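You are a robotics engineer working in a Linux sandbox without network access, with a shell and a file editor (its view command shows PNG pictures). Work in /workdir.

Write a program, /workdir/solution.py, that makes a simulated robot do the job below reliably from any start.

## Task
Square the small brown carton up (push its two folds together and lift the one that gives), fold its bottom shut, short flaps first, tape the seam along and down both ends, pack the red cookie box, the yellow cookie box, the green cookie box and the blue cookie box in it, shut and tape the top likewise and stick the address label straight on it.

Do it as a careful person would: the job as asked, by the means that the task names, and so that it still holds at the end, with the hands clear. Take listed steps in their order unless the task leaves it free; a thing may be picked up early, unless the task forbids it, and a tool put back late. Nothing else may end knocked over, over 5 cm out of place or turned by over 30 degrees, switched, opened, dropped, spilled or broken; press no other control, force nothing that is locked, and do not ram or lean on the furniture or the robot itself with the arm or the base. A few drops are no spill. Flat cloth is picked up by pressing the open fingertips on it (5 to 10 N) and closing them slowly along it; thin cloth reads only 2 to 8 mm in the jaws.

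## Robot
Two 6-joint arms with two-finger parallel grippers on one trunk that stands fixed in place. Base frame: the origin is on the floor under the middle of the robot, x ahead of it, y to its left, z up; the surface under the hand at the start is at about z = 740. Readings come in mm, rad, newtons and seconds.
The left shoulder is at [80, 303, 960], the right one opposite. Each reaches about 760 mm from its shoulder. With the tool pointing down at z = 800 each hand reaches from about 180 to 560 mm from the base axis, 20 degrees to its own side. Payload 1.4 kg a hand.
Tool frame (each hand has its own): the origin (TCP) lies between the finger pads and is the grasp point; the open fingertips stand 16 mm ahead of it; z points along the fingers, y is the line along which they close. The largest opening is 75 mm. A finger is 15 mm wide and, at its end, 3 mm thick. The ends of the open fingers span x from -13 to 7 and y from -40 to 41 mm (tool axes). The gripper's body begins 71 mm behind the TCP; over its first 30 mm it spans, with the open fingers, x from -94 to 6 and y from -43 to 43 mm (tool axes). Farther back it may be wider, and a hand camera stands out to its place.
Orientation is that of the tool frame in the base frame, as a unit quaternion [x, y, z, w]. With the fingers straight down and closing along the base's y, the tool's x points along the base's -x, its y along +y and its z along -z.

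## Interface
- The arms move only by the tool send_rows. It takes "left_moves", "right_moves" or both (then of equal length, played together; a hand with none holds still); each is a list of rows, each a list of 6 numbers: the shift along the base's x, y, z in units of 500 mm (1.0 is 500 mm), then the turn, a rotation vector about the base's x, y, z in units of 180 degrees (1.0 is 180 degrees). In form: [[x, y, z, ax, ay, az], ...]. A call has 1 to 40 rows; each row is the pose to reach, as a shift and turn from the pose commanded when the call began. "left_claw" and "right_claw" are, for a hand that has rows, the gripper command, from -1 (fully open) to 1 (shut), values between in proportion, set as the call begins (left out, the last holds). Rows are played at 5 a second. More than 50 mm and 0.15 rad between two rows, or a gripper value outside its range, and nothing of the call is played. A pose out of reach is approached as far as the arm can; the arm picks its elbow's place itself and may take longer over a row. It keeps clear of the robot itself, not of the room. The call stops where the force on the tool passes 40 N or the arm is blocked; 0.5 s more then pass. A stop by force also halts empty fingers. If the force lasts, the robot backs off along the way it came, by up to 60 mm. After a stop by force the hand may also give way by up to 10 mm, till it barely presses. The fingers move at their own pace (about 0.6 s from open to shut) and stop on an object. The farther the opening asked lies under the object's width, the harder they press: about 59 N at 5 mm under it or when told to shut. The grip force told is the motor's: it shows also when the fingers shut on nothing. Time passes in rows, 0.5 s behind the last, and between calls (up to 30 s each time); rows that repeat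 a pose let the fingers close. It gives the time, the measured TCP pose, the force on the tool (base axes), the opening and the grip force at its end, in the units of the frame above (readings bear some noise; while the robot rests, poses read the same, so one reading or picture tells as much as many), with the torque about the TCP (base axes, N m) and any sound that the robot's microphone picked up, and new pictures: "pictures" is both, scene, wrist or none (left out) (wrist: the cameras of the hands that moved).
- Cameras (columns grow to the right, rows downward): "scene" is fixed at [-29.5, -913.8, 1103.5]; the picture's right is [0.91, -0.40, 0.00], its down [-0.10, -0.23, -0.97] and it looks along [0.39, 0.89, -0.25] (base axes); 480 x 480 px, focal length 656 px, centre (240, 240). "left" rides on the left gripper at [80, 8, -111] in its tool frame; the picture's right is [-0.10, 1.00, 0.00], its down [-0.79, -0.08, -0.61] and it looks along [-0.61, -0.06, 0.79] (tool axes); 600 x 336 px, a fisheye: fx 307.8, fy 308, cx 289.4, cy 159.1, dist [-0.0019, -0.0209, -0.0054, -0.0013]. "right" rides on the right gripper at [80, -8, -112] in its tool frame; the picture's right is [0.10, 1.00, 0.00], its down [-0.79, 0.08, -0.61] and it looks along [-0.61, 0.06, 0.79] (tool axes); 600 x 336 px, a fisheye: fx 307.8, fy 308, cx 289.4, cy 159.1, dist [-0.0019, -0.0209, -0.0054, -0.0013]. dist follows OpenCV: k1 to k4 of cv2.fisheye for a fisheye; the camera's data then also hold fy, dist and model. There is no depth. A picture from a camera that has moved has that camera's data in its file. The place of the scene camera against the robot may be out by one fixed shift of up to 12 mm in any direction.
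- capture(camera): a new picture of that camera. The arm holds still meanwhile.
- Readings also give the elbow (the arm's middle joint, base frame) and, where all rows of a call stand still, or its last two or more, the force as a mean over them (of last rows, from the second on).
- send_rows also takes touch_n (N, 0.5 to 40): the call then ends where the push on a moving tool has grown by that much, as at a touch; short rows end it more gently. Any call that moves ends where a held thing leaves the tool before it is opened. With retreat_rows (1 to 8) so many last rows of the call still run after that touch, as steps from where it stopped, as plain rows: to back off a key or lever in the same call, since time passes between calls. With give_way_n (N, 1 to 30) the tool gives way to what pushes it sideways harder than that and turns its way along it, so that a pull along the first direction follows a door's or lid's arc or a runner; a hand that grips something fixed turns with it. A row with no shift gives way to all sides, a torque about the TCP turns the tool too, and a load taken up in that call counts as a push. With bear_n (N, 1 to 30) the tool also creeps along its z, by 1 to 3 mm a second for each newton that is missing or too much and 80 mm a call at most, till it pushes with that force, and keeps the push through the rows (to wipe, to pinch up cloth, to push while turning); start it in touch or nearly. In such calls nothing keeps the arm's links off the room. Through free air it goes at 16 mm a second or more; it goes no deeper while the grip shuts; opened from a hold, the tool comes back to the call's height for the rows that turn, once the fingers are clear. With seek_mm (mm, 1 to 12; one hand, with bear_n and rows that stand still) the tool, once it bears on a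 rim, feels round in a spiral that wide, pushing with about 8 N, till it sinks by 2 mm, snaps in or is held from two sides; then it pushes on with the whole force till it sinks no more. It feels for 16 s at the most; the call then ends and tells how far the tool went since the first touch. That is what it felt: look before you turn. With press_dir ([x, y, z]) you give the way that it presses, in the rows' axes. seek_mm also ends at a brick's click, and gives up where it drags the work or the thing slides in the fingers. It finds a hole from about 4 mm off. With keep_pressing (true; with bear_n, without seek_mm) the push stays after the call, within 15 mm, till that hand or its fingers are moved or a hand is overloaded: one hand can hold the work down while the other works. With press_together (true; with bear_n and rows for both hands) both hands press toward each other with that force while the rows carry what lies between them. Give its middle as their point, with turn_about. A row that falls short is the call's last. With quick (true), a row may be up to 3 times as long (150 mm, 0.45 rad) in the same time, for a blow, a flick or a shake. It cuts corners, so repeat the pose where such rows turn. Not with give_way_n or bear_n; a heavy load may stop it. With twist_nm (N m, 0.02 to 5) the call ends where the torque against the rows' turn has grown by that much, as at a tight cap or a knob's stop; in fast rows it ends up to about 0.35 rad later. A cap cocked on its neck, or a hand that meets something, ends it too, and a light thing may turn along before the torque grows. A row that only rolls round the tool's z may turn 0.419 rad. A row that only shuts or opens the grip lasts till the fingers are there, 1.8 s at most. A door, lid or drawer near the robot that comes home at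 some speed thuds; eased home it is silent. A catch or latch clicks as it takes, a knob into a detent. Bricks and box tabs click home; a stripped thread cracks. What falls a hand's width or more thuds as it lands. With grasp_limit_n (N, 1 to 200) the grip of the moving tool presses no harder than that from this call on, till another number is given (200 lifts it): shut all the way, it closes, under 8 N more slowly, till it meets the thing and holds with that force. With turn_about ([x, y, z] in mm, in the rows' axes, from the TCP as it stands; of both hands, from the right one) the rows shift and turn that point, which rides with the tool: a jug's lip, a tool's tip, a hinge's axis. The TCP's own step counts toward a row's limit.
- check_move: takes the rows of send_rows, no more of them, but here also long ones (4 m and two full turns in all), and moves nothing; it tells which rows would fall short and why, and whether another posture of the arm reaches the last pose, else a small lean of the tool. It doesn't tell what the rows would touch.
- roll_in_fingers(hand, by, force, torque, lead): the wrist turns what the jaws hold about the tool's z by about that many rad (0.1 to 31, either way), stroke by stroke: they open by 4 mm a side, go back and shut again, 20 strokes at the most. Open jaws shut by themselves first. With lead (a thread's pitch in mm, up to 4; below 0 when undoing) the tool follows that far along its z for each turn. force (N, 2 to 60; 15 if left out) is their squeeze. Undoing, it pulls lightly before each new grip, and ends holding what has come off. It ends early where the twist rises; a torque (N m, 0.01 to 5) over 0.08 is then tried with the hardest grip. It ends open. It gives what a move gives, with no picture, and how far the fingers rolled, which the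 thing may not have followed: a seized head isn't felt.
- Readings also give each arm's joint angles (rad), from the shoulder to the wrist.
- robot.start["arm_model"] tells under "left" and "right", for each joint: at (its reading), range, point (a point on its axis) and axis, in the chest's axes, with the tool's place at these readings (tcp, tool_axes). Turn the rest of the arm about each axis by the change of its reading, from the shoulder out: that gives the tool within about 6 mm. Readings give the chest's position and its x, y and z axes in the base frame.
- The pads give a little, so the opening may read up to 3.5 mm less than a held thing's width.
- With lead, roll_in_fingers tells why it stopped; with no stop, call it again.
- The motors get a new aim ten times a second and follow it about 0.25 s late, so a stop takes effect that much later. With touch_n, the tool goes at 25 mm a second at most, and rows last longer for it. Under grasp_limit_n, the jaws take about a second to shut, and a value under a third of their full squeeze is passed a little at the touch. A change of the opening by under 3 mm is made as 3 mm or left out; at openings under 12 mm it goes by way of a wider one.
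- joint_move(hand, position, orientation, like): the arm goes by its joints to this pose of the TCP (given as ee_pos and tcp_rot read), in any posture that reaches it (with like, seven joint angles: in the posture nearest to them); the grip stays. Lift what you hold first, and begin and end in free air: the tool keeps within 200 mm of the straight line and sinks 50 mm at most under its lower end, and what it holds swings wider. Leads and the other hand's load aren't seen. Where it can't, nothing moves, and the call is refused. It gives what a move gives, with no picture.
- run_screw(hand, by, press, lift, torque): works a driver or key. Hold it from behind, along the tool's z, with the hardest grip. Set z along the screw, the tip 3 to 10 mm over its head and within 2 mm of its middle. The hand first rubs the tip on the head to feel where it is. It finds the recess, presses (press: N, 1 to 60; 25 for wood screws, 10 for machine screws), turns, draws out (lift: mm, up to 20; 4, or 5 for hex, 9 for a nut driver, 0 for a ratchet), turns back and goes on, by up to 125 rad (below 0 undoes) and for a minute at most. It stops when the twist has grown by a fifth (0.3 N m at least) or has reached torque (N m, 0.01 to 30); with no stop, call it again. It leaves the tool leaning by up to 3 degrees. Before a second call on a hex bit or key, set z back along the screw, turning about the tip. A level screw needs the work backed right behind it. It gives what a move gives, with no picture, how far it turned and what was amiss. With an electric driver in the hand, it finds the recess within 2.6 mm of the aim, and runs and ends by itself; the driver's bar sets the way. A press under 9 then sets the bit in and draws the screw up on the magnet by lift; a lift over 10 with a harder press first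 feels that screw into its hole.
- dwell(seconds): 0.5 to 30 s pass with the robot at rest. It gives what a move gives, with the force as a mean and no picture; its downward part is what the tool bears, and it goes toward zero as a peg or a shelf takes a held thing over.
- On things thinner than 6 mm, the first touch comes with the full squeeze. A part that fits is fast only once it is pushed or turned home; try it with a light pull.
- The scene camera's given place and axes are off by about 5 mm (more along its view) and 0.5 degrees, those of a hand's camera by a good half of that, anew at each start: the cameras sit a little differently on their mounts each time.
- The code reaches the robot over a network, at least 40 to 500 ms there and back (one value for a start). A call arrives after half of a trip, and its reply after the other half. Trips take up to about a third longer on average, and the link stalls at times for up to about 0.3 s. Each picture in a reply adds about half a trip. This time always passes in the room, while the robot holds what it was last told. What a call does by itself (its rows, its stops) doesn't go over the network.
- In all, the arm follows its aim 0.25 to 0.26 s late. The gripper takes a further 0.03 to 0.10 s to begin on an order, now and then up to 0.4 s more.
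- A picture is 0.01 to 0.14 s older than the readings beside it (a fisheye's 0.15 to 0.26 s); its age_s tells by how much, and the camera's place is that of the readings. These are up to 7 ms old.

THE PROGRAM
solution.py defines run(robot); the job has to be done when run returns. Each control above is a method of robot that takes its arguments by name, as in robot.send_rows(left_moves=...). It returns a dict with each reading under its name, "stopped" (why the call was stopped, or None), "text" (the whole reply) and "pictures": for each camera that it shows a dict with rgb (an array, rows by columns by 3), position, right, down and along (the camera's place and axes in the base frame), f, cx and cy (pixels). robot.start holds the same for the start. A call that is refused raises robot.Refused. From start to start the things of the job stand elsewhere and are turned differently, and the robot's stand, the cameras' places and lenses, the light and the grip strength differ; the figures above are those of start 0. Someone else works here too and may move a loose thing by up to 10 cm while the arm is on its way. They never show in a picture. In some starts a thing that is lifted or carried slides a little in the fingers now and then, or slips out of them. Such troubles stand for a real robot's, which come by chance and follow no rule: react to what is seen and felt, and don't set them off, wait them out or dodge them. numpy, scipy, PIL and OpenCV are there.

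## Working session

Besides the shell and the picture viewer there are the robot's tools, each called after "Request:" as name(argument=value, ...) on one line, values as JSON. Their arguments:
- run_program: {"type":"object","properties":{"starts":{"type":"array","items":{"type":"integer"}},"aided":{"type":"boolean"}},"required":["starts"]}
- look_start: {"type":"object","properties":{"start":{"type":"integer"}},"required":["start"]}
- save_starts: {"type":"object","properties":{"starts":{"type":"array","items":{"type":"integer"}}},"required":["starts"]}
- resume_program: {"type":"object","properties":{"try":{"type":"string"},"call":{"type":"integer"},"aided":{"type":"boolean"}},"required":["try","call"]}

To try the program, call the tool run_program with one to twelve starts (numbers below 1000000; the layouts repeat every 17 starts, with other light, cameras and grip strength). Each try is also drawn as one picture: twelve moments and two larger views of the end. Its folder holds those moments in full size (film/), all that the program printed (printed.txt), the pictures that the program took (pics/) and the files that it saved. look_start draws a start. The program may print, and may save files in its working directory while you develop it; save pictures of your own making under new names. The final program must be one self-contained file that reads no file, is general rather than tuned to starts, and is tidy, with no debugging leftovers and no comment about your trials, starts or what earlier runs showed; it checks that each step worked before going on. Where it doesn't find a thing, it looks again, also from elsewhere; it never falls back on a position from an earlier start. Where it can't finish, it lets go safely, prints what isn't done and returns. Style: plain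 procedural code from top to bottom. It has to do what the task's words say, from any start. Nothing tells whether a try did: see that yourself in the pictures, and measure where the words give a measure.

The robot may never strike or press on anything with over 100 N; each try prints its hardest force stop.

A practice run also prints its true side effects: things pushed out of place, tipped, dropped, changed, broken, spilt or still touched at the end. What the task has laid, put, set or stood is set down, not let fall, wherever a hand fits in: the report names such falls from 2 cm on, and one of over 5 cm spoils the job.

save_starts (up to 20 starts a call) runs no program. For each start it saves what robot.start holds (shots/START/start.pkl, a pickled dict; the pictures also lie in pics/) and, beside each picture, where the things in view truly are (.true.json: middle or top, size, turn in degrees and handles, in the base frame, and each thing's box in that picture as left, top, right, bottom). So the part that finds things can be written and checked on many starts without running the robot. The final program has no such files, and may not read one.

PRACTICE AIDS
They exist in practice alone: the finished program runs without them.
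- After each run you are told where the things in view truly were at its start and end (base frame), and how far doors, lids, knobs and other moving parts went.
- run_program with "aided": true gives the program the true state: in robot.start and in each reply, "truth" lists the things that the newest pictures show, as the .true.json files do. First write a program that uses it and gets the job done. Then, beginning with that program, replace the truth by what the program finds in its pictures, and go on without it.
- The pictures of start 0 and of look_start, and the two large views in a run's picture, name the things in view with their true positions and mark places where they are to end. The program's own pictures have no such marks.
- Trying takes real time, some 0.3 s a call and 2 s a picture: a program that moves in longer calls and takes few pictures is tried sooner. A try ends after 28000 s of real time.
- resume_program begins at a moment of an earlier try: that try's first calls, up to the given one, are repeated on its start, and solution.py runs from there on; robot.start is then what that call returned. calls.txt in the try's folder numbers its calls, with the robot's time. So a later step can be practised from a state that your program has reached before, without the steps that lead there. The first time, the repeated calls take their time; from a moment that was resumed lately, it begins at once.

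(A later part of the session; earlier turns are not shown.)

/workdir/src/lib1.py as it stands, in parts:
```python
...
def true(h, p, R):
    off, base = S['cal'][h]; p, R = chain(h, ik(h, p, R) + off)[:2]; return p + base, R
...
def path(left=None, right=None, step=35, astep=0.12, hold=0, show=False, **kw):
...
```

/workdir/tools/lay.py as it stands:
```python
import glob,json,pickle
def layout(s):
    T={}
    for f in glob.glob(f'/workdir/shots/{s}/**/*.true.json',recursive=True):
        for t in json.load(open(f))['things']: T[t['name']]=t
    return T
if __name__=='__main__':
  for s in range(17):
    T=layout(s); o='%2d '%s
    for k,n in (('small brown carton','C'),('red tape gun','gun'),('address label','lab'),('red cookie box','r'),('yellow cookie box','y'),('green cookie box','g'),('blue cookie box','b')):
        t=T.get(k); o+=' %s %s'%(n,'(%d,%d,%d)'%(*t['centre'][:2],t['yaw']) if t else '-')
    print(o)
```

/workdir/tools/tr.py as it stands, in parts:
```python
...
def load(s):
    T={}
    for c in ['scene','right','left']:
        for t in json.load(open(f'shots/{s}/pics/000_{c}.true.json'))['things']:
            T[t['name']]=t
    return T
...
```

```bash
cd /workdir && for r in 021 057 059 060 062 066 067 068 069 072 073 076 087; do echo "=== $r"; sed -n '/^def main/,$p' runs/${r}_start0/solution.py | cut -c1-240; done
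```

```text
=== 021
def main():
    c=V(*S['T']['c']['centre']); a=S['T']['c']['yaw']
    u=rz(a)@V(1,0,0)
    A=c-100*u; H=c+100*u
    A[2]=740; H[2]=743
    RL=ori(a+90,0,-35); RR=ori(a+90,12,30)
    def B(th):
        t=np.radians(th); du=max(-3,(3-11*np.cos(t))/max(np.sin(t),.3))
        return H+(u*np.cos(t)+Z*np.sin(t))*150+(du-12)*u-4*Z
    def right(th,F,aim=0):
        b=B(th); d=unit(A+aim*u-b)
        return bearing('right',*tip(b,RR),[(b,F*d)])
    def left(F): return bearing('left',*tip(A-3*u-4*Z,RL),[(A,F*u)])
    go(left=tip(A-15*u+Z*40,RL),right=tip(B(2)+18*u+Z*40,RR),left_claw=1,right_claw=1-28/37.5)
    go(left=tip(A-15*u+Z*-4,RL),right=tip(B(2)+18*u-Z*2,RR),hold=1,pictures='scene'); cs('down')
    for th,F in ((2,8),(6,12),(12,12),(22,8),(35,6),(50,5),(70,5),(90,5)):
        go(left=left(F*(1 if th<50 else .5)),right=right(th,F,max(0,th-30)*2),hold=2,step=15,pictures='scene' if th in (12,90) else 'none',show=th in (12,90)); cs('cmd %d'%th)
    go(left=tip(A-60*u+Z*70,RL),hold=1); cs('left off')
    go(left=tip(A-200*u+Z*170,ori(a+90,0,0)),hold=1); cs('left off')
    for th,F in ((105,5),(120,4),(135,3),(150,3)):
        go(right=right(th,F,130),hold=2,step=15,pictures='scene' if th in (150,) else 'none',show=th in (150,)); cs('cmd %d'%th)
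    for th in (135,120,105,90,80):
        go(right=right(th,0),hold=1,step=15); cs('cmd %d'%th)
    go(right=tip(B(80)+40*u+30*Z,RR),hold=1,pictures='scene'); cs()
=== 057
def main():
    c=V(321,-6,914); a=-89
    short('right',c,a,75,75,S['aim']['left'][:2])
    if S['T']['c right bottom flap']['now']<70: return
    def G(c,a,b,F=0):
        H=c+az(a+90)*76.5+az(a)*76
        p,R=flapP('right',H,a+90,b,50,50); return bearing('right',p,R,[(H,-F*Z)])
    g=G(c,a,0)
    jgo(right=(g[0]-g[1][:,2]*70,g[1]),right_claw=jaw(28)); go(right=g,hold=1); cs(); go(right=G(c,a,0,2),right_claw=1,hold=3); cs()
    claw('left',jaw(30),3); go(left=back('left',70)); cs()
    short('left',c,a,60,70,g[:2])
    snap('scene')
=== 059
def main():
    c=V(321,-6,914); a=-89
    def G(c,a,b,F=0):
        H=c+az(a+90)*76.5+az(a)*76
        p,R=flapP('right',H,a+90,b,50,50); return bearing('right',p,R,[(H,-F*Z)])
    short('left',c,a,100,110,G(c,a,0)[:2],wait=10)
    def D(hh): return tip(c+Z*hh+az(a+90)*-25,ori(a+90,20))
    jgo(left=D(70),left_claw=-1); cs()
    for hh in (15,-2): go(left=D(hh),hold=1,step=10); rep('left')
    for b in (25,55): go(right=G(c,a,b,3),hold=1,step=10); rep('right')
    go(left=D(90)); cs()
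    jgo(left=tip(V(330,200,1020),ori(-50,45)),left_claw=1)
    c1=V(380,-50,914); a1=-155
    path(right=[G(c+(c1-c)*s,a+(a1-a)*s,55,0) for s in np.linspace(0,1,8)],hold=1,step=20,astep=.08); cs()
    c,a=cframe(); c[2]=914; n=az(a-90)
    def Q(ang,r=55,off=5,M=0,b=65,up=0):
        t,nn=foldtip(c+75*n+az(a)*-20,n,ang,r,off); t=t+Z*up; F=-M/r*nn
        return dict(left=bearing('left',*tip(t,ori(a+90,b)),[(t,F)]),right=bearing('right',*G(c,a,55)[:2],[(G(c,a,55)[0],-F*V(1,1,0)-3*Z)]))
    print([round(apart(Q(x)['left'],Q(x)['right'])) for x in (0,30,60,90)])
    jgo(left=Q(0,55,45,up=20)['left']); go(**Q(0,55,15),hold=1); rep('left')
    for x in (10,25,40,65,80,88):
        go(**Q(x,r=np.interp(x,(40,90),(55,45)),M=250),hold=1,step=8); rep('left')
    snap('scene')
=== 060
def main():
    c=V(320,0,914); a=-90
    def G(c,a,b,F=0,ob=75,e=94,d=58):
        H=c+az(a+90)*76.5+az(a)*e
        p,R=flapP('right',H,a+90,b,ob,d); return bearing('right',p,R,[(H,-F*Z)])
    claw('right',jaw(24)); go(right=G(c,a,0),hold=1); claw('right',1,n=3); rep('right')
    for b in (25,55): go(right=G(c,a,b,2),hold=1,step=10); rep('right')
    go(left=up('left',95)); cs()
    jgo(left=tip(V(330,200,1020),ori(0,25)))
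    c1=V(385,-50,914); a1=-155
    path(right=[G(c+(c1-c)*s,a+(a1-a)*s,55,0) for s in np.linspace(0,1,8)],hold=1,step=20,astep=.08); cs()
    c,a=cframe(); c[2]=914; n=az(a-90); u=az(a); hold=G(c,a,55)[:2]
    def P(x,r,off=0,M=0,up=0,w=75,roll=25):
        t,nn=foldtip(c+75*n-u*20+Z,n,x,r,off+3); t=t+Z*up
        R=ori(a+180,10,-roll); F=-M/r*nn
        return dict(left=bearing('left',*tip(t-w/2*R[:,1],R),[(t,F)]),right=bearing('right',*hold,[(hold[0],-F*V(1,1,0)-2*Z)]))
    print([round(apart(P(x,50)['left'],hold,75,3)) for x in (0,30,60,90)],[round(marg('left',*P(x,50)['left'])) for x in (0,30,60,90)])
    jgo(left=P(0,45,off=20,up=60)['left'],left_claw=-1); go(**P(0,45,off=8),hold=1); rep('left')
    for x,r in ((5,47),(20,50),(35,54),(50,56),(70,54),(90,48)):
        go(**P(x,r,M=250),hold=1,step=6); rep('left')
    snap('scene')
    claw('right',jaw(12)); go(right=back('right',50)); rep('left')
    for roll,r in ((15,44),(7,40),(0,38)):
        L=P(90,r,M=250,roll=roll)['left']; t=L[0]+16*L[1][:,2]
        go(left=bearing('left',*L[:2],[(t,-Z*np.interp(roll,(0,25),(13,5)))]),hold=1,step=6); rep('left')
    call('dwell',seconds=20); cs(); snap('scene')
    go(left=up('left',80),step=10,hold=2); rep('left'); snap('scene')
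=== 062
def main():
    c,a=cframe(); c[2]=915
    where=tracker('right',c,a)
    P,M=fold('left','right',where,-90,75,-20,90,250,lambda o,x: ori(o-90,15,-25))
    c,a=cframe(); c[2]=915
    go(right=G(c,a,80,2),step=8,hold=1); rep('right')
    call('dwell',seconds=10)
    go(right=G(c,a,62,0),step=8); claw('right',jaw(10)); go(right=back('right',50)); rep('left')
    go(left=P(45,55,off=10,up=50)['left'],step=12); cs()
    jgo(right=tip(V(350,-300,950),ori(20,25)),left=bar(c,a,50,25,90),left_claw=1); cs()
    c,a=cframe(); c[2]=915
    print(gaps(bar(c,a,50,18,0),panels(c,a,90,90,90,90)))
    for h,F,b in ((55,0,28),(35,6,25),(15,8,20),(0,10,18),(0,13,18)):
        go(left=bar(c,a,50,b,h,F),hold=1,step=8); rep('left')
    snap('scene')
=== 066
def main():
    c0,a=S['ca']; c,a=inside(); c[2]=918; m=az(a); print(c0,c)
    def W(s,z,e,Fm=0,Fz=0): return gpose(c+m*s+Z*z,gunR(m,e),m*Fm+Z*Fz)
    def B(s,z,e,Fm=0,Fz=0,hold=1,**k):
        go(right=W(s,z,e,Fm,Fz),left=pads(c0,a,50,0,12,-Fm),hold=hold,step=4,**k); gr(c,a,'F%d z%d'%(Fm,z))
    for F in (4,6,8,10):
        B(-125,-35,68); B(-114.5,-35,66,F,hold=8); B(-114.5,-22,66,F)
        if 'heard' in S['last']: break
    for z in (-12,0): B(-114.5,z,62,5,0)
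    for x in (30,60,90):
        cx,sx=np.cos(rad(x)),np.sin(rad(x)); B(-103-11.5*cx,11.5*sx,55,5*cx,-5*sx)
    B(-85,11.5,55,0,-6)
    snap('scene')
=== 067
def main():
    c0,a=S['ca']; c,a=inside(); c[2]=918; m=az(a); print(c0,c)
    def W(s,z,e,Fm=0,Fz=0): return gpose(c+m*s+Z*z,gunR(m,e),m*Fm+Z*Fz)
    def B(s,z,e,Fm=0,Fz=0,hold=1,**k):
        go(right=W(s,z,e,Fm,Fz),hold=hold,step=4,**k); gr(c,a,'F%d z%d'%(Fm,z))
    for s in (-70,-55): B(s,11.5,62,0,-6)
    snap('scene')
    go(left=pads(c0,a,60,70),step=10); cs()
    jgo(left=(V(330,170,990),ori(-20,30))); jgo(left=(V(545,120,915),ori(-55,35)),hold=2); snap('left'); cs()
    go(right=W(-55,50,55),step=5,hold=2); snap('left','scene'); gr(c,a)
=== 068
def main():
    c0,a=S['ca']; c,a=inside(); c[2]=918; m=az(a); n=az(a-90)
    def W(s,z,e,Fm=0,Fz=0): return gpose(c+m*s+Z*z,gunR(m,e),m*Fm+Z*Fz)
    def B(s,z,e,Fm=0,Fz=0,hold=1,**k):
        go(right=W(s,z,e,Fm,Fz),hold=hold,step=5,**k); gr(c,a,'')
    p,R=S['aim']['left'][:2]
    path(left=[(p+Z*15,R),(p+Z*20+n*150,R)],step=20); cs()
    for s in (-20,20,60): B(s,11.5,55,0,-6)
    c,a=inside(); c[2]=918; m=az(a); n=az(a-90)
    def H(h,F=0,Fm=0):
        t=c+n*52-m*10+Z*(h+4); return bearing('left',*tip(t,ori(-50,40)),[(t,-F*Z+Fm*m)])
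    go(left=H(25),left_claw=jaw(50)); go(left=H(0,10),step=6,hold=1); cs()
    B(90,11.5,50,0,-6)
    for x in (90,60,30,0):
        cx,sx=np.cos(rad(x)),np.sin(rad(x)); B(103+11.5*cx,11.5*sx,45,-4*cx,-4*sx,left=H(0,10,3*cx))
    for z,e in ((-15,42),(-30,38),(-45,36),(-60,36)): B(114.5,z,e,-4,0)
    snap('scene')
    for e in (45,52,60,68): B(114.5,-60,e,-4,0,hold=4)
    B(140,-60,60); snap('scene')
=== 069
def main():
    c,a=inside(); c[2]=916; m=az(a); n=az(a-90)
    def W(s,z,e,Fm=0,Fz=0): return gpose(c+m*s+Z*z,gunR(m,e),m*Fm+Z*Fz)
    hp=S['aim']['left'][:2]; t=hp[0]+16*hp[1][:,2]
    def B(s,z,e,Fm=0,Fz=0,hold=1,**k):
        go(right=W(s,z,e,Fm,Fz),left=bearing('left',*hp,[(t,-10*Z-.7*Fm*m)]),hold=hold,step=5,**k); gr(c,a,'')
    B(98,11.5,45,0,-1.5); B(110,8,45,0,-.5); B(117,-3,45); B(117,-14,42); B(114.5,-14,40,-4)
    for z,e in ((-30,38),(-45,36),(-58,36)): B(114.5,z,e,-4,0)
    snap('scene')
    for e in (43,50,57,64,71):
        B(114.5,-58,e,-4,0,hold=4)
        if 'snap' in str(S['last'].get('heard')): break
    B(114.5,-58,e); B(135,-58,e); snap('scene')
=== 072
def main():
    t=S['T']['address label']; a=t['yaw']+90; e=V(*t['centre'])-(57-15)*az(a)
    P=lp(e,a,40,10,d=0)
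    jgo(right=(P[0]-50*P[1][:,2]+30*Z,P[1]),right_claw=jaw(44))
    path(right=[(P[0]-30*P[1][:,2],P[1]),P],step=15,hold=2,pictures='both'); ls()
    claw('right',1,2,pictures='both'); ls()
    go(right=up('right',25),step=6,hold=1,pictures='both'); ls()
    go(right=up('right',50),step=10,hold=1,pictures='both'); ls()
    go(right=up('right',90),step=15,hold=1,pictures='both'); ls()
=== 073
def main():
    c,a=inside(); a+=180; c[2]=918; l=az(a); n=az(a+90); far=c-33*n+37*l; print('target',far-57*l)
    def P(th,b,up=0,back=0): return lp(far-(97*np.cos(rad(th))+back)*l+Z*(97*np.sin(rad(th))+up),a,b,10,d=0)
    L=lookat('left',far-50*l,far-20*l+170*n+90*Z,0); print(marg('left',*L))
    go(right=up('right',50))
    jgo(right=P(51,40,25),hold=1); ls()
    if marg('left',*L)>3: jgo(left=L)
    for th,b in ((51,40),(40,38),(25,35),(12,32),(4,30)):
        go(right=P(th,b),step=8,hold=1,pictures='scene'); ls()
    snap('left')
    p,R=P(4,30); go(right=(p+R[:,1]*np.sign(R[2,1])*8,R),right_claw=jaw(16),hold=2,pictures='both'); ls()
    p,R=S['aim']['right'][:2]
    for d in (10,20,40):
        go(right=(p-d*l,R),step=4,hold=1,pictures='scene'); ls()
    snap('left','right')
=== 076
def main():
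    c,a=inside(); a+=180; c[2]=918; print(c,a)
    def W(p,a,h,F=0): p=p+Z*h; return bearing('right',*tip(p,ori(25+a,20)),[(p,-F*Z)])
    q=V(385,0,918)
    jgo(right=W(c,a,30),right_claw=jaw(60)); go(right=W(c,a,0,4),step=8,hold=1); go(right=W(q,0,0,4),step=8,astep=.06,hold=1); go(right=meas('right')); go(right=W(q,0,90),pictures='both')
    jgo(right=(V(300,-280,1000),ori(20,30)),right_claw=-1); c,a=inside(); a=(a+270)%180-90; c[2]=855; print(c,a)
    def Q(c,a,half,phi,F=0): return {h:sq(h,c,a,half,phi,F) for h in HANDS}
    jgo(**Q(c+60*Z,a,130,30)); go(**Q(c,a,100,30)); go(**Q(c,a,78,30),step=6,hold=1); rep()
    go(**Q(c,a,76,30,7),step=3,hold=3,pictures='scene'); rep()
    c2=V(385,0,915)
    for phi in (30,60,90,120):
        go(**Q(c2,0,76,phi,7),step=12,astep=.06,hold=1,pictures='scene'); rep()
=== 087
def main():
    def Q(c,a,half,phi,F=0): return {h:sq(h,c,a,half,phi,F) for h in HANDS}
    def st(phi=0,k=0):
        T=S['T']; w=V(*T['c back wall']['centre']); d=w-V(*T['c back top flap']['centre']); o=''
        print(S['n'],phi,w,round(np.degrees(np.arctan2(d[0],d[2]))),end=' | '); return w-k*unit(d)+V(0,76.5,0)
    c=st(0,20)
    jgo(**Q(c+70*Z,0,120,-60),left_claw=1,right_claw=1)
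    for (p0,p1),z in zip([(-60,120),(120,-60),(120,-60),(-60,120)],(812,845,812,845)):
        seq([Q(c+60*Z,0,100,x) for x in ((p0,) if (p0,z) in ((-60,812),(120,845)) else (p1,30,p0))]); go(**Q(c,0,92,p0)); go(**Q(c,0,78,p0),step=6,hold=1); go(**Q(c,0,76,p0,8),step=3,hold=3)
        c2=V(385,0,903)
        for phi in np.linspace(p0,p1,5): go(**Q(c2,0,76,phi,8),step=12,astep=.08,hold=1,pictures='scene'); st(phi)
        c2[2]=z; go(**Q(c2,0,76,p1,8),step=8,hold=1); go(**Q(c2,0,92,p1),step=8,pictures='scene'); c=st(0,20); print()
```

```bash
cd /workdir && python3 tools/lay.py; python3 -c "
import json
d=json.load(open('shots/0/pics/000_scene.true.json'))
for t in d['things']: print({k:v for k,v in t.items() if k!='box'})
"
```

```text
 0  C (350,84,-99) gun - lab (371,-434,-90) r (305,311,-77) y (413,425,-144) g (437,292,-54) b (534,454,179)
 1  C (412,87,-90) gun (418,-269,10) lab (493,-393,-90) r (355,397,170) y (361,302,106) g (568,343,70) b (588,241,-162)
 2  C - gun (501,62,53) lab (701,141,-42) r (-13,564,147) y (354,467,-42) g (190,652,44) b (161,486,8)
 3  C (326,75,-86) gun - lab (442,-398,-86) r (322,368,-81) y (338,258,-169) g (434,375,-44) b (499,221,-153)
 4  C (456,30,-101) gun (425,-311,6) lab (447,-472,-91) r (437,376,-102) y (543,223,1) g (688,219,95) b (632,-95,-161)
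 5  C (377,119,-64) gun (371,-275,11) lab (606,-375,-100) r (331,358,132) y (512,396,-14) g (354,485,62) b (575,224,159)
 6  C (434,146,-87) gun (401,-223,18) lab (523,-371,-87) r (251,297,-131) y (368,337,-101) g (305,485,66) b (510,350,-75)
 7  C (285,96,-95) gun (357,-254,12) lab (501,-419,-78) r (230,405,-48) y (247,292,-172) g (467,402,163) b (483,228,123)
 8  C - gun (464,-268,-1) lab (549,-397,-99) r (408,445,2) y (539,376,101) g (653,314,-131) b (600,201,-85)
 9  C (252,149,-69) gun (422,-230,8) lab (517,-407,-87) r (446,135,-79) y (372,458,85) g (231,376,103) b (443,349,-116)
10  C (260,84,-86) gun (339,-252,4) lab (465,-407,-97) r (291,331,-126) y (413,270,12) g (478,423,8) b (320,503,-155)
11  C (397,79,-77) gun (476,-254,0) lab (426,-418,-104) r (505,313,-27) y (397,313,-122) g (615,229,-90) b (529,465,-179)
12  C - gun (539,-241,15) lab (574,-381,-87) r (352,433,-135) y (339,313,-168) g (564,278,126) b (532,473,-77)
13  C (306,25,-93) gun (298,-331,7) lab (369,-458,-93) r (293,355,-42) y (232,238,28) g (424,297,36) b (438,177,68)
14  C (303,102,-80) gun - lab (485,-397,-76) r (392,401,-68) y (355,281,131) g (587,376,-38) b (521,235,35)
15  C - gun (486,-257,15) lab (573,-374,-85) r (353,408,174) y (440,176,9) g (467,403,161) b (617,220,152)
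16  C - gun - lab (550,-449,-94) r (495,415,-148) y (644,333,-137) g (387,268,102) b (680,-14,97)
{'name': 'small brown carton', 'centre': [350.0, 84.0, 741.0], 'size': [200.0, 100.0, 3.0], 'yaw': -99.0, 'tilt': 0, 'foot_top_z': [740.0, 743.0]}
{'name': 'red cookie box', 'centre': [305.0, 311.0, 759.0], 'size': [84.0, 54.0, 38.0], 'yaw': -77.0, 'tilt': 0, 'foot_top_z': [740.0, 778.0]}
{'name': 'small brown carton inside', 'top': [306.0, 91.0, 818.0], 'size': [188.0, 138.0], 'yaw': -99.0}
{'name': 'yellow cookie box', 'centre': [413.0, 425.0, 759.0], 'size': [84.0, 54.0, 38.0], 'yaw': -144.0, 'tilt': 0, 'foot_top_z': [740.0, 778.0]}
{'name': 'green cookie box', 'centre': [437.0, 292.0, 759.0], 'size': [84.0, 54.0, 38.0], 'yaw': -54.0, 'tilt': 0, 'foot_top_z': [740.0, 778.0]}
{'name': 'blue cookie box', 'centre': [534.0, 454.0, 759.0], 'size': [84.0, 54.0, 38.0], 'yaw': 179.0, 'tilt': 0, 'foot_top_z': [740.0, 778.0]}
{'name': 'address label', 'centre': [371.0, -434.0, 815.0], 'size': [76.0, 114.0, 0.0], 'yaw': -90.0, 'tilt': 0, 'foot_top_z': [814.0, 816.0]}
{'name': 'small brown carton back bottom flap', 'centre': [239.0, -50.0, 750.0], 'handles': [[205.0, -77.0, 750.0]], 'moves': 'turns', 'axis': [-0.16, -0.99, 0.0], 'pivot': [277.0, -56.0, 750.0], 'now': 0.0, 'shut_open': [90.0, 0.0]}
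{'name': 'small brown carton back wall', 'centre': [326.0, -64.0, 750.0], 'moves': 'turns', 'axis': [-0.99, 0.16, 0.0], 'pivot': [310.0, -163.0, 748.0], 'now': 178.0, 'shut_open': [90.0, 0.0]}
{'name': 'small brown carton right wall', 'centre': [322.0, -89.0, 744.0], 'moves': 'turns', 'axis': [-0.99, 0.16, 0.0], 'pivot': [334.0, -15.0, 743.0], 'now': 2.0, 'shut_open': [90.0, 0.0]}
{'name': 'small brown carton front bottom flap', 'centre': [263.0, 98.0, 741.0], 'handles': [[239.0, 134.0, 741.0]], 'moves': 'turns', 'axis': [0.16, 0.99, 0.0], 'pivot': [301.0, 92.0, 741.0], 'now': 0.0, 'shut_open': [90.0, 0.0]}
{'name': 'small brown carton left bottom flap', 'centre': [271.0, 122.0, 748.0], 'handles': [[237.0, 103.0, 748.0]], 'moves': 'turns', 'axis': [-0.16, -0.99, 0.03], 'pivot': [308.0, 116.0, 748.0], 'now': 0.0, 'shut_open': [90.0, 0.0]}
{'name': 'small brown carton left wall', 'centre': [354.0, 108.0, 748.0], 'moves': 'turns', 'axis': [-0.99, 0.16, 0.0], 'pivot': [342.0, 34.0, 749.0], 'now': 2.0, 'shut_open': [90.0, 0.0]}
{'name': 'small brown carton back top flap', 'centre': [413.0, -78.0, 750.0], 'handles': [[442.0, -83.0, 750.0]], 'moves': 'turns', 'axis': [0.16, 0.99, 0.0], 'pivot': [375.0, -72.0, 750.0], 'now': 0.0, 'shut_open': [90.0, 0.0]}
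{'name': 'small brown carton right top flap', 'centre': [405.0, -103.0, 744.0], 'handles': [[435.0, -107.0, 744.0]], 'moves': 'turns', 'axis': [-0.16, -0.99, 0.03], 'pivot': [368.0, -97.0, 744.0], 'now': -0.0, 'shut_open': [90.0, 0.0]}
{'name': 'small brown carton front top flap', 'centre': [437.0, 70.0, 741.0], 'handles': [[466.0, 65.0, 741.0]], 'moves': 'turns', 'axis': [-0.16, -0.99, 0.0], 'pivot': [399.0, 76.0, 741.0], 'now': 0.0, 'shut_open': [90.0, 0.0]}
```

View /workdir/start0/pics/000_scene.png

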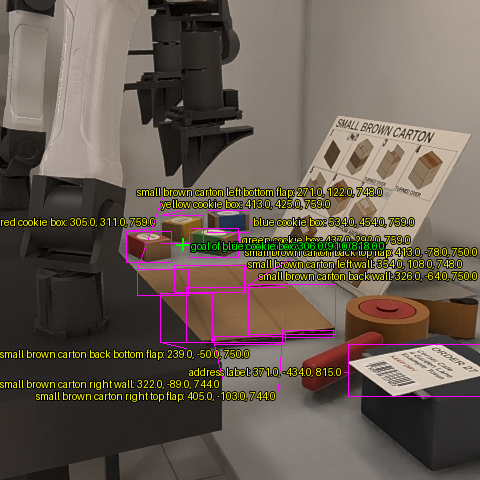

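```bash
cd /workdir && python3 - <<'E'
import pickle,numpy as np,cv2,glob
ims=[]
for d,idx in (('040_start0',(0,3)),('040_start4',(1,20)),('020_start2',(0,3)),('020_start15',(1,2)),('020_start9',(0,5)),('020_start16',(2,3))):
    out,TT=pickle.load(open(f'runs/{d}/cal.pkl','rb'))[:2]
    for i in idx: ims.append(cv2.resize(out[i][1]['rgb'],None,fx=.75,fy=.75,interpolation=cv2.INTER_AREA))
cv2.imwrite('view/a.png',np.vstack([np.hstack(ims[i:i+3]) for i in range(0,12,3)])[...,::-1])
for s in range(17):
    r=pickle.load(open(f'shots/{s}/start.pkl','rb')); print(s,np.round(r['left_ee_pos']),np.round(r['right_ee_pos']),np.round(r['chest position']),np.round(r['pictures']['scene']['position']))
print({k:v for k,v in r['pictures']['left'].items() if k!='rgb'}, list(r))
E
```

```text
0 [ 328.  352. 1005.] [268. -31. 956.] [ -0.  -0. 960.] [ -30. -914. 1104.]
1 [ 282.  275. 1024.] [272. -25. 956.] [ -0.   0. 960.] [  21.  236. 2125.]
2 [187. 627. 957.] [271.   9. 957.] [  0.   0. 960.] [ 152.   -5. 1792.]
3 [ 295.  307. 1002.] [272.   5. 956.] [ -0.  -0. 960.] [  72. -658. 1521.]
4 [336. 207. 955.] [ 275. -445.  955.] [ -0.  -0. 960.] [ 164. -544. 1671.]
5 [ 321.  386. 1014.] [273. -21. 956.] [ -0.   0. 960.] [  27.   99. 1806.]
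6 [310. 385. 955.] [273.  19. 956.] [  0.   0. 960.] [ -231. -1622.  2224.]
7 [ 251.  302. 1000.] [272.  28. 956.] [  0.   0. 960.] [-2.00e+00  3.01e+02  2.17e+03]
8 [ 214.  504. 1013.] [266. -63. 980.] [ -0.  -0. 960.] [ 200.  550. 1706.]
9 [300. 366. 955.] [270.   1. 956.] [ -0.   0. 960.] [   9.   32. 1809.]
10 [166. 536. 991.] [273.  11. 956.] [ -0.   0. 960.] [  73.  111. 1858.]
11 [319. 235. 995.] [ 300. -394.  953.] [  0.   0. 960.] [-291. -365. 1442.]
12 [ 292.  260. 1004.] [271. -30. 956.] [  0.  -0. 960.] [ 213. -477. 1697.]
13 [ 314.  241. 1026.] [270. -45. 956.] [  0.  -0. 960.] [  86.   25. 1809.]
14 [323. 309. 989.] [272.   5. 956.] [ -0.   0. 960.] [  87. -716. 1496.]
15 [327. 221. 955.] [267. -61. 981.] [ -0.   0. 960.] [ 237. -760. 1414.]
16 [ 277.  189. 1014.] [326. -77. 956.] [ -0.  -0. 960.] [  34. -670. 1428.]
{'position': array([ 196.7,  197. , 1125.5]), 'right': array([0.0984, 0.9952, 0.0046]), 'down': array([ 0.7832, -0.0802,  0.6166]), 'along': array([ 0.6139, -0.0571, -0.7873]), 'f': 307.8, 'cx': 289.4, 'cy': 159.1, 'fy': 308.0, 'dist': array([-0.0019, -0.0209, -0.0054, -0.0013]), 'model': 'fisheye', 'age_s': 0.236} ['stopped', 'text', 't', 'left_ee_pos', 'left_tcp_rot', 'left_ft_force', 'left_torque', 'left_opening', 'left_grasp_force', 'left_joint angles', 'left_elbow', 'right_ee_pos', 'right_tcp_rot', 'right_ft_force', 'right_torque', 'right_opening', 'right_grasp_force', 'right_joint angles', 'right_elbow', 'chest position', 'chest axes', 'pictures', 'arm_model']
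```

View /workdir/view/a.png

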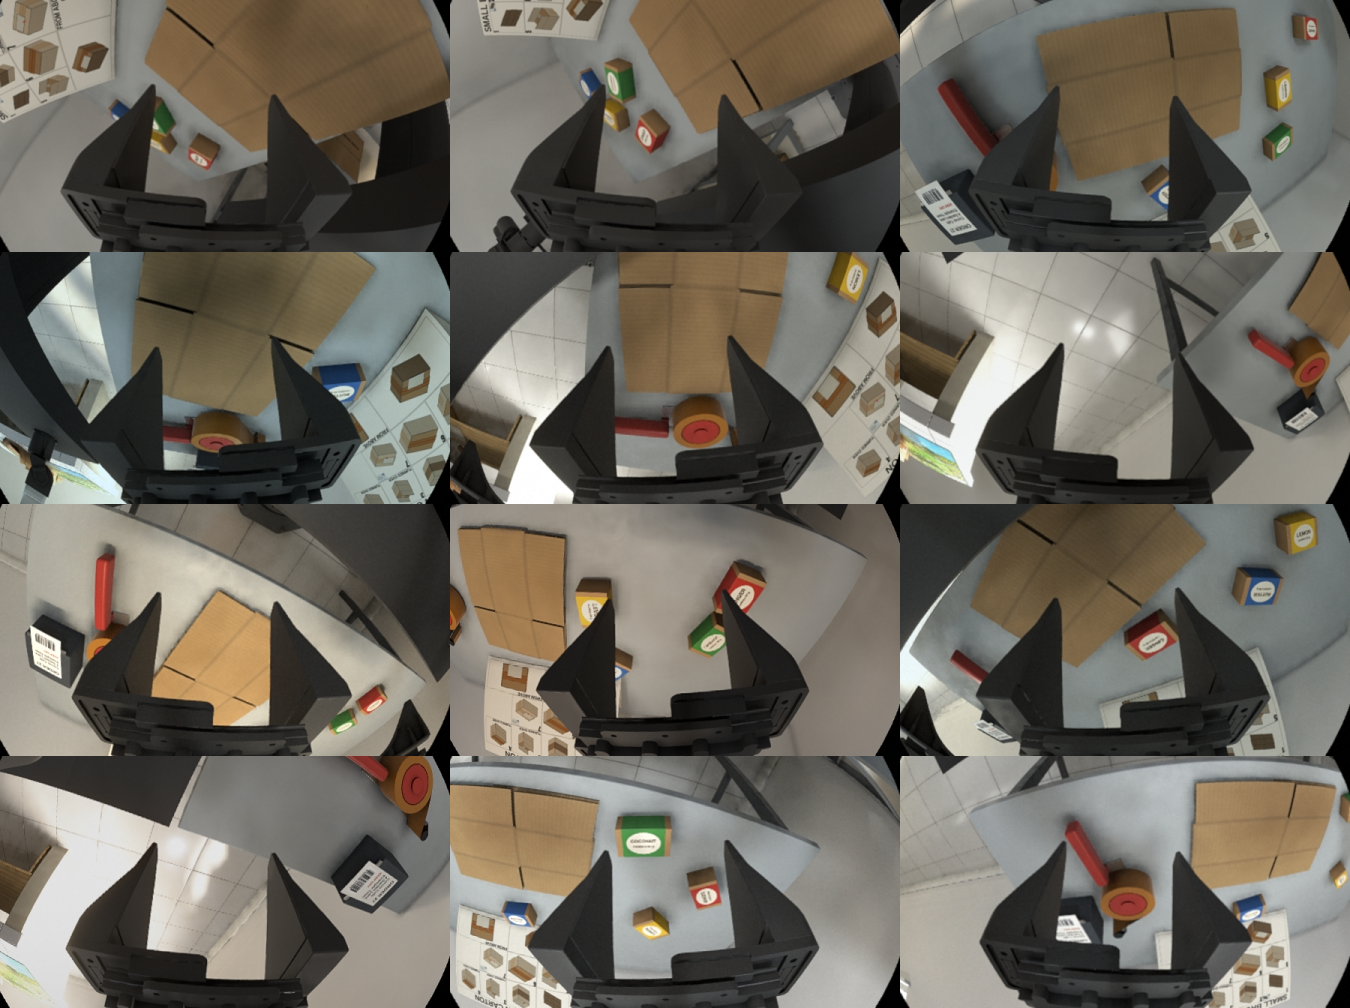

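```bash
mkdir -p /workdir/m && cd /workdir && cat > m/a_geo.py <<'E'
"""Erects, tapes, fills, shuts and labels a small carton with two arms.

Lengths are in mm, forces in N, joint angles in rad and all other angles in degrees.
A pose is (position, axes), a place is (x, y, yaw) and a box is (centre, axes, half size).
"""
import cv2
import numpy as np
from scipy.ndimage import map_coordinates
from scipy.optimize import least_squares
from scipy.spatial.transform import Rotation

HANDS = ('left', 'right')
OTHER = {'left': 'right', 'right': 'left'}
SIDE = {'left': 1, 'right': -1}
TABLE = 740.
X, Y, Z = np.eye(3)
DOWN = np.diag([-1., 1, -1])


# ---------------------------------------------------------------- geometry

def vec(*values):
    return np.array(values, float)


def length(v):
    return np.linalg.norm(v, axis=-1)


def unit(v):
    return v / length(v)[..., None]


def wrap(angle, period=360):
    return (angle + period / 2) % period - period / 2


def spin(axis, radians):
    """Rotation matrices about one coordinate axis."""
    i, j = (axis + 1) % 3, (axis + 2) % 3
    R = np.zeros(np.shape(radians) + (3, 3))
    R[..., axis, axis] = 1
    R[..., i, i] = R[..., j, j] = np.cos(radians)
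    R[..., j, i] = np.sin(radians)
    R[..., i, j] = -R[..., j, i]
    return R


def rx(angle):
    return spin(0, np.radians(angle))


def ry(angle):
    return spin(1, np.radians(angle))


def rz(angle):
    return spin(2, np.radians(angle))


def heading(yaw):
    return rz(yaw)[..., 0]


def yaw_of(v):
    return np.degrees(np.arctan2(v[1], v[0]))


def rotvec(R):
    return Rotation.from_matrix(R).as_rotvec()


def rotation(v):
    return Rotation.from_rotvec(v).as_matrix()


def ori(yaw=0, pitch=0, roll=0):
    """Tool axes: fingers down, then tipped to the left by roll, ahead by pitch and turned by yaw."""
    return rz(yaw) @ ry(-pitch) @ rx(roll) @ DOWN


def axes(z, x):
    z = unit(z)
    x = unit(x - z * (x @ z))
    return np.c_[x, np.cross(z, x), z]


def tip(point, R):
    """The pose that has the fingertips at this point."""
    return point - 16 * R[:, 2], R


def spot(place, along=0, across=0, up=0):
    """A point given in the axes of a place on the table."""
    return vec(place[0], place[1], TABLE) + rz(place[2]) @ vec(along, across, up)


def block(place, centre, size):
    return spot(place, *centre), rz(place[2]), vec(*size) / 2


def box_distance(points, box):
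    d = np.abs((points - box[0]) @ box[1]) - box[2]
    return length(np.maximum(d, 0)) + np.minimum(d.max(-1), 0)


def between(a, b, s):
    """The pose, with its joint preload, at the fraction s of the way from a to b."""
    return a[0] + (b[0] - a[0]) * s, rotation(rotvec(b[1] @ a[1].T) * s) @ a[1], a[2] + (b[2] - a[2]) * s


# ---------------------------------------------------------------- arm model

LOW = np.radians([-148, -42, 28, -88, 2, -118])
HIGH = np.radians([173, 118, 175, 88, 178, 118])
JOINT_AXES = (2, 1, 1, 1, 2, 0)
JOINT_ZERO = np.radians([0, 0, 90, 0, 90, 0])
LINKS = np.array([(20, 0, 0), (0, 0, 264), (245, 0, 60), (74, 0, 0), (35.3, 0, 0), (131, 0, -44)])
STIFFNESS = vec(80, 80, 80, 10, 10, 10) * 1000
FRICTION = np.radians([.25, .6, .55, .4, .45, .35])
FINGER = np.array([(16, 2.5, -7), (4, 3.5, -15), (-8, 5, -25), (-18, 9, -35), (-36, 17, -55), (-52, 25, -97),
                   (-65, 25, -97)])


def shoulder(hand):
    return vec(60, 300 * SIDE[hand], 960)


def senses(hand):
    return vec(-SIDE[hand], 1, 1, 1, SIDE[hand], -SIDE[hand])


def frames(hand, q):
    """Poses of the six links and, last, of the tool; q may hold many sets of joint angles."""
    angles = (q - JOINT_ZERO) * senses(hand)
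    p, R, out = shoulder(hand), np.eye(3), []
    for k in range(6):
        R = R @ spin(JOINT_AXES[k], angles[..., k])
        out.append((p, R))
        p = p + R @ LINKS[k]
    return out + [(p, R @ ry(90))]


def solve(hand, p, R):
    """Joint angles for a tool pose; beyond its reach the arm comes out stretched, outside its limits."""
    w = p - 166.3 * R[:, 2] - 44 * R[:, 0] - shoulder(hand)
    swing = np.arctan2(w[1], w[0])
    R = spin(2, -swing) @ R
    yaw, pitch = np.arcsin(np.clip(R[1, 2], -1, 1)), np.arctan2(-R[2, 2], R[0, 2])
    r, z = np.hypot(w[0], w[1]) - 20 - 74 * np.cos(pitch), w[2] + 74 * np.sin(pitch)
    upper, fore = length(LINKS[1:3])
    elbow = np.arccos(np.clip((r * r + z * z - upper ** 2 - fore ** 2) / (2 * upper * fore), -1, 1))
    q2 = np.arctan2(r, z) - np.arctan2(fore * np.sin(elbow), upper + fore * np.cos(elbow))
    q3 = elbow + np.arctan2(60, 245) - np.pi / 2
    rest = (spin(1, pitch) @ spin(2, yaw)).T @ R
    angles = vec(swing, q2, q3, wrap(pitch - q2 - q3, 2 * np.pi), yaw, np.arctan2(rest[2, 1], rest[1, 1]))
    return angles * senses(hand) + JOINT_ZERO


def finger_points(opening, side):
    return np.array([(x, side * (opening / 2 + y), z) for z, thick, back in FINGER for x in (back, 7) for y in (0, thick)])


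def hand_balls(opening):
    """Balls (x, y, z, radius) that fill the gripper and its camera, in the tool's axes."""
    balls = [(x, side * (opening + thick) / 2, z, thick / 2) for z, thick, back in FINGER[:-1] for side in (1, -1)
             for x in np.linspace(back + thick / 2, 7 - thick / 2, 2 + int(-back / 40))]
    balls += [(x, y, -77, 13) for x in (-85, -58, -32, -5) for y in (-31, 0, 31)]
    balls += [(-44, 0, z, 31) for z in (-110, -135, -160, -185)]
    return np.array(balls + [(-84, 0, -105, 14), (15, 0, -125, 8), (50, 0, -125, 8), (90, 0, -124, 23)])


def carried(pose, balls):
    """Balls given in a pose's axes, in the base frame."""
    centres = pose[0][..., None, :] + balls[:, :3] @ np.swapaxes(pose[1], -1, -2)
    return np.concatenate([centres, np.broadcast_to(balls[:, 3:], centres.shape[:-1] + (1,))], -1)


def arm_balls(links):
    """Balls that fill the upper arm, and those that fill the forearm and wrist."""
    upper = carried(links[1], np.array([(0, 0, z, 45) for z in (0, 55, 110, 165, 215, 264)]))
    fore = carried(links[2], np.array([(x, 0, 60, 40) for x in (50, 100, 150, 200, 245)]))
    wrist = carried(links[3], np.array([(40, 0, 40, 36), (74, 0, 60, 38)]))
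    return upper, np.concatenate([fore, wrist], -2)


def ball_gap(a, b):
    gaps = length(a[..., :, None, :3] - b[..., None, :, :3]) - a[..., :, None, 3] - b[..., None, :, 3]
    return gaps.min((-1, -2))


E
cat > m/b_arm.py <<'E'
# ---------------------------------------------------------------- moving
# All poses are true ones: the joint offsets that the cameras find are taken out on the way to the robot.

ROBOT = {}
NOW = {}
ARM = {}
PLACE = {}
SOLID = {}


def ask(control, **arguments):
    reply = getattr(ROBOT['link'], control)(**arguments)
    NOW.update(reply, heard=reply.get('heard') or '')
    return reply


def begin(robot):
    ROBOT['link'] = robot
    for store in (NOW, ARM, PLACE, SOLID):
        store.clear()
    NOW.update(robot.start)
    for hand in HANDS:
        ARM[hand] = dict(offset=np.zeros(6), base=np.zeros(3), mount=np.zeros(6), load=np.zeros((0, 4)))
        rest(hand)
    SOLID['table'] = [block((0, 0, 0), (0, 0, -200), (4000, 4000, 400))]
    SOLID['trunk'] = [block((0, 0, 0), (0, 0, 100), (350, 1000, 80)), block((0, 0, 0), (10, 0, 600), (100, 90, 1000))]


def read_joints(hand):
    return np.delete(NOW[hand + '_joint angles'], 2)


def pose_at(hand, q):
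    p, R = frames(hand, q + ARM[hand]['offset'])[-1]
    return p + ARM[hand]['base'], R


def where(hand):
    return pose_at(hand, read_joints(hand))


def aim(hand):
    return ARM[hand]['aim'][:2]


def opening(hand):
    return NOW[hand + '_opening']


def joints(hand, pose):
    return solve(hand, pose[0] - ARM[hand]['base'], pose[1]) - ARM[hand]['offset']


def slack(hand, pose):
    """Degrees that the tightest joint has left at this pose."""
    q = joints(hand, pose)
    return np.degrees(np.minimum(q - LOW, HIGH - q).min())


def rest(hand):
    """Take the measured pose as the commanded one, as the robot does after a stop."""
    sent = vec(*NOW[hand + '_ee_pos']), Rotation.from_quat(NOW[hand + '_tcp_rot']).as_matrix(), 0
    ARM[hand].update(sent=sent, aim=where(hand) + (0,), drift=np.zeros(6))


def pushing(hand, pose, *loads):
    """The pose with the preload at which the soft joints exert these (point, force) loads."""
    links = frames(hand, joints(hand, pose) + ARM[hand]['offset'])
    torque = [sum(np.cross(at - ARM[hand]['base'] - p, force) for at, force in loads) @ R[:, k]
              for (p, R), k in zip(links, JOINT_AXES)]
    return pose[0], pose[1], torque * senses(hand) / STIFFNESS


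def pieces(starts, ends, step, turn):
    """Cut the moves of the hands into equally many pieces of at most step mm and turn degrees."""
    count = max(max(length(ends[h][0] - starts[h][0]) / step,
                    np.degrees(length(rotvec(ends[h][1] @ starts[h][1].T))) / turn) for h in ends)
    return [{h: between(starts[h], ends[h], s) for h in ends} for s in np.linspace(0, 1, int(count) + 2)[1:]]


def move(*goals, step=35, turn=7, hold=0, jaws=None, **options):
    """Go straight through the goals, each a {hand: pose}, leading the joints by their friction.

    Raises RuntimeError if the robot stops on the way.
    """
    last = {h: ARM[h]['aim'] for h in goals[0]}
    sent = {h: ARM[h]['sent'] for h in last}
    before = {h: joints(h, last[h]) + last[h][2] for h in last}
    rows = []
    for goal in goals:
        goal = {h: (tuple(pose) + (0,))[:3] for h, pose in goal.items()}
        for piece in pieces(last, goal, step, turn):
            raw = {}
            for h, pose in piece.items():
                if slack(h, pose) < -6:
                    log('REACH', h, pose[0], np.degrees(joints(h, pose)))  #D
                    raise RuntimeError(f'a pose lies out of the {h} arm\'s reach')
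                watch(h, pose)  #D
                q = joints(h, pose) + pose[2]
                ARM[h]['drift'] = np.clip(ARM[h]['drift'] + (q - before[h]) / np.radians(.2), -1, 1)
                before[h] = q
                raw[h] = frames(h, np.clip(q + FRICTION * ARM[h]['drift'], LOW + .01, HIGH - .01))[-1] + (0,)
            rows += pieces(sent, raw, 48, 8.3)
            sent = raw
        last = goal
    rows += rows[-1:] * hold
    options.update({h + '_claw': float(1 - width / 37.5) for h, width in (jaws or {}).items()})
    for first in range(0, len(rows), 40):
        part = rows[first:first + 40]
        for h in last:
            p, R, _ = ARM[h]['sent']
            options[h + '_moves'] = [np.r_[(row[h][0] - p) / 500, rotvec(row[h][1] @ R.T) / np.pi].tolist() for row in part]
        reply = ask('send_rows', **options)
        if reply['stopped'] or 'out of reach' in reply['text']:
            for h in last:
                rest(h)
            raise RuntimeError(f'a move was stopped ({reply["stopped"] or "out of reach"})')
        for h in last:
            ARM[h].update(sent=part[-1][h], aim=last[h])


def go(hand, *poses, jaw=None, **options):
    move(*[{hand: pose} for pose in poses], jaws=None if jaw is None else {hand: jaw}, **options)


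def shift(hand, by, **options):
    go(hand, (aim(hand)[0] + by, aim(hand)[1]), **options)


def grip(hand, width, force=200):
    """Set the jaws where the hand stands; gives the opening that they come to."""
    ask('send_rows', **{hand + '_moves': [[0.] * 6] * 4, hand + '_claw': float(1 - width / 37.5)}, grasp_limit_n=force)
    return opening(hand)


def body(hand, q, width=None):
    """Balls of the upper arm, of the forearm, and of the hand with what it holds."""
    links = [(p + ARM[hand]['base'], R) for p, R in frames(hand, q + ARM[hand]['offset'])]
    tool = np.r_[hand_balls(opening(hand) if width is None else width), ARM[hand]['load']]
    return arm_balls(links) + (carried(links[-1], tool),)


def clearance(hand, q, width=None, ignore=()):
    """Least distance of the arm from all that is known, for one set of joint angles or many."""
    upper, fore, tool = body(hand, q, width)
    balls = np.concatenate([fore, tool], -2)
    gaps = [ball_gap(tool, upper)]
    if 'arm' not in ignore:
        other = np.concatenate(body(OTHER[hand], joints(OTHER[hand], aim(OTHER[hand]))))
        gaps.append(ball_gap(np.concatenate([upper, balls], -2), other) - 25)
    for name in set(SOLID) - set(ignore):
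        gaps += [(box_distance(balls[..., :3], box) - balls[..., 3]).min(-1) for box in SOLID[name]]
    return np.min(gaps, 0)


def route(hand, start, goal, width, room):
    """Joint-space corners of a way that keeps room mm clear, or less near its ends; None if there is none."""
    ends = [(pose_at(hand, q)[0], q, clearance(hand, q, width)) for q in (start, goal)]

    def free(a, b):
        way = np.linspace(a, b, 3 + int(np.abs((b - a) * (2, 2, 2, 1, 1, .6)).max() / .06))
        p = pose_at(hand, way)[0]
        need = np.min([gap - 1.5 + .12 * (length(p - at) + 40 * length(way - q)) for at, q, gap in ends], 0)
        return all((clearance(hand, way[k::4], width) > np.minimum(need[k::4], room)).all() for k in range(min(4, len(way))))

    if free(start, goal):
        return [goal]
    dice = np.random.default_rng(0)
    vias = [joints(hand, (p + Z * up - R[:, 2] * back, R)) for p, R in (pose_at(hand, start), pose_at(hand, goal))
            for up in (0, 40, 90, 150) for back in (0, 40, 90) if up or back]
    corners = np.array([start, goal, joints(hand, home(hand))])
    vias = np.r_[vias, dice.dirichlet((1, 1, .6), 300) @ corners + dice.normal(0, 1, (300, 6)) * dice.uniform(.1, .6, (300, 1))]
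    vias = np.clip(vias, LOW + .06, HIGH - .06)
    vias = vias[clearance(hand, vias, width) > room]
    near_start, near_goal = [], []
    for via in vias[np.argsort(length(vias - start) + length(vias - goal))][:90]:
        a, b = free(start, via), free(via, goal)
        if a and b:
            return [via, goal]
        for first, second in [(via, v) for v in near_goal[-4:] if a] + [(v, via) for v in near_start[-4:] if b]:
            if free(first, second):
                return [first, second, goal]
        near_start += [via] * a
        near_goal += [via] * b
    return None


def travel(hand, pose, jaw=None, **options):
    """Go to a pose by the joints, round all that is in the way."""
    start, goal = joints(hand, aim(hand)), joints(hand, pose)
    width = max(opening(hand), jaw or 0)
    corners = route(hand, start, goal, width, 28) or route(hand, start, goal, width, 12)
    if corners is None:
        log('NO WAY', hand, pose[0], why(hand, start, width), why(hand, goal, width))  #D
        raise RuntimeError(f'the {hand} arm finds no free way')
    poses = []
    for a, b in zip([start] + corners, corners):
        p = pose_at(hand, np.linspace(a, b, 9))[0]
        count = int(max(8 * length(np.diff(p, axis=0)).max() / 40, length(b - a) / .2)) + 2
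        poses += [pose_at(hand, q) for q in np.linspace(a, b, count)[1:]]
    go(hand, *[p + tuple(pose[2:]) for p in poses], jaw=jaw, **{'step': 44, 'turn': 8, **options})


def home(hand):
    return vec(300, 300 * SIDE[hand], 1010), ori(0, 15)


E
python3 - <<'E'
import sys; sys.path.insert(0,'tools')
from lay import *
import numpy as np
for s in range(17):
    T=layout(s)
    for d in glob.glob(f'runs/0[124][01]_start{s}/cal.pkl'):
        T.update(pickle.load(open(d,'rb'))[1])
    print(s,[(k,t.get('centre'),t.get('size'),t.get('yaw')) for k,t in T.items() if not any(w in k for w in ('cookie','carton','gun','label')) and not k.startswith('c ')])
E
grep -h "out of reach" runs/*/printed.txt | head -3; grep -h "leant" runs/*/printed.txt | head -2
```

```text
0 [('c', [350.0, 84.0, 741.0], [200.0, 100.0, 3.0], -99.0)]
1 [('c', [412.0, 87.0, 741.0], [200.0, 100.0, 3.0], -90.0), ('apple', [-113.0, 655.0, 831.0], [75.0, 75.0, 65.0], 30.0)]
2 [('c', [237.0, 244.0, 741.0], [200.0, 100.0, 3.0], -31.0)]
3 [('c', [326.0, 75.0, 741.0], [200.0, 100.0, 3.0], -86.0)]
4 [('c', [456.0, 30.0, 741.0], [200.0, 100.0, 3.0], -101.0), ('apple', [-30.0, 641.0, 831.0], [75.0, 75.0, 65.0], 26.0)]
5 [('c', [377.0, 119.0, 741.0], [200.0, 100.0, 3.0], -64.0)]
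6 []
7 [('c', [285.0, 96.0, 741.0], [200.0, 100.0, 3.0], -95.0)]
8 [('c', [401.0, 24.0, 741.0], [200.0, 100.0, 3.0], 96.0), ('apple', [-40.0, 686.0, 831.0], [75.0, 75.0, 65.0], 27.0)]
9 [('c', [252.0, 149.0, 741.0], [200.0, 100.0, 3.0], -69.0)]
10 [('c', [260.0, 84.0, 741.0], [200.0, 100.0, 3.0], -86.0)]
11 []
12 [('c', [477.0, 82.0, 741.0], [200.0, 100.0, 3.0], -109.0), ('apple', [-108.0, 615.0, 831.0], [75.0, 75.0, 65.0], 35.0)]
13 [('c', [306.0, 25.0, 741.0], [200.0, 100.0, 3.0], -93.0)]
14 []
15 [('apple', [-133.0, 610.0, 831.0], [75.0, 75.0, 65.0], 35.0)]
16 [('c', [462.0, 83.0, 741.0], [200.0, 100.0, 3.0], -95.0), ('apple', [-97.0, 612.0, 831.0], [75.0, 75.0, 66.0], -44.0)]
left hand out of reach, approached as far as the arm can: row 4 (row 4: joint 4 at its end (1 is at the shoulder); short by 5.0 mm and 0.0 rad)
dict_keys(['stopped', 'text', 't', 'left_ee_pos', 'left_tcp_rot', 'left_ft_force', 'left_torque', 'left_opening', 'left_grasp_force', 'left_joint angles', 'left_elbow', 'left hand out of reach, approached as far as the arm can', 'right_ee_pos', 'right_tcp_rot', 'right_ft_force', 'right_torque', 'right_opening', 'right_grasp_force', 'right_joint angles', 'right_elbow', "left joints allow a turn about the tool's z of", "right joints allow a turn about the tool's z of", 'chest position', 'chest axes', 'truth', 'pictures'])
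     right hand out of reach, approached as far as the arm can: row 3 (row 3: joint 4 at its end (1 is at the shoulder); short by 6.0 mm and 0.017 rad)
    stopped in row 17 (left hand): the arm was blocked (forearm on something outside); the commanded pose is now the measured one the left forearm leant on something, up to 58 N:  hardest press of base, trunk or arm so far: 58 N
    stopped in row 18 (left hand): the arm was blocked (forearm on something outside); the commanded pose is now the measured one the left forearm leant on something, up to 44 N:  hardest press of base, trunk or arm so far: 43 N
```

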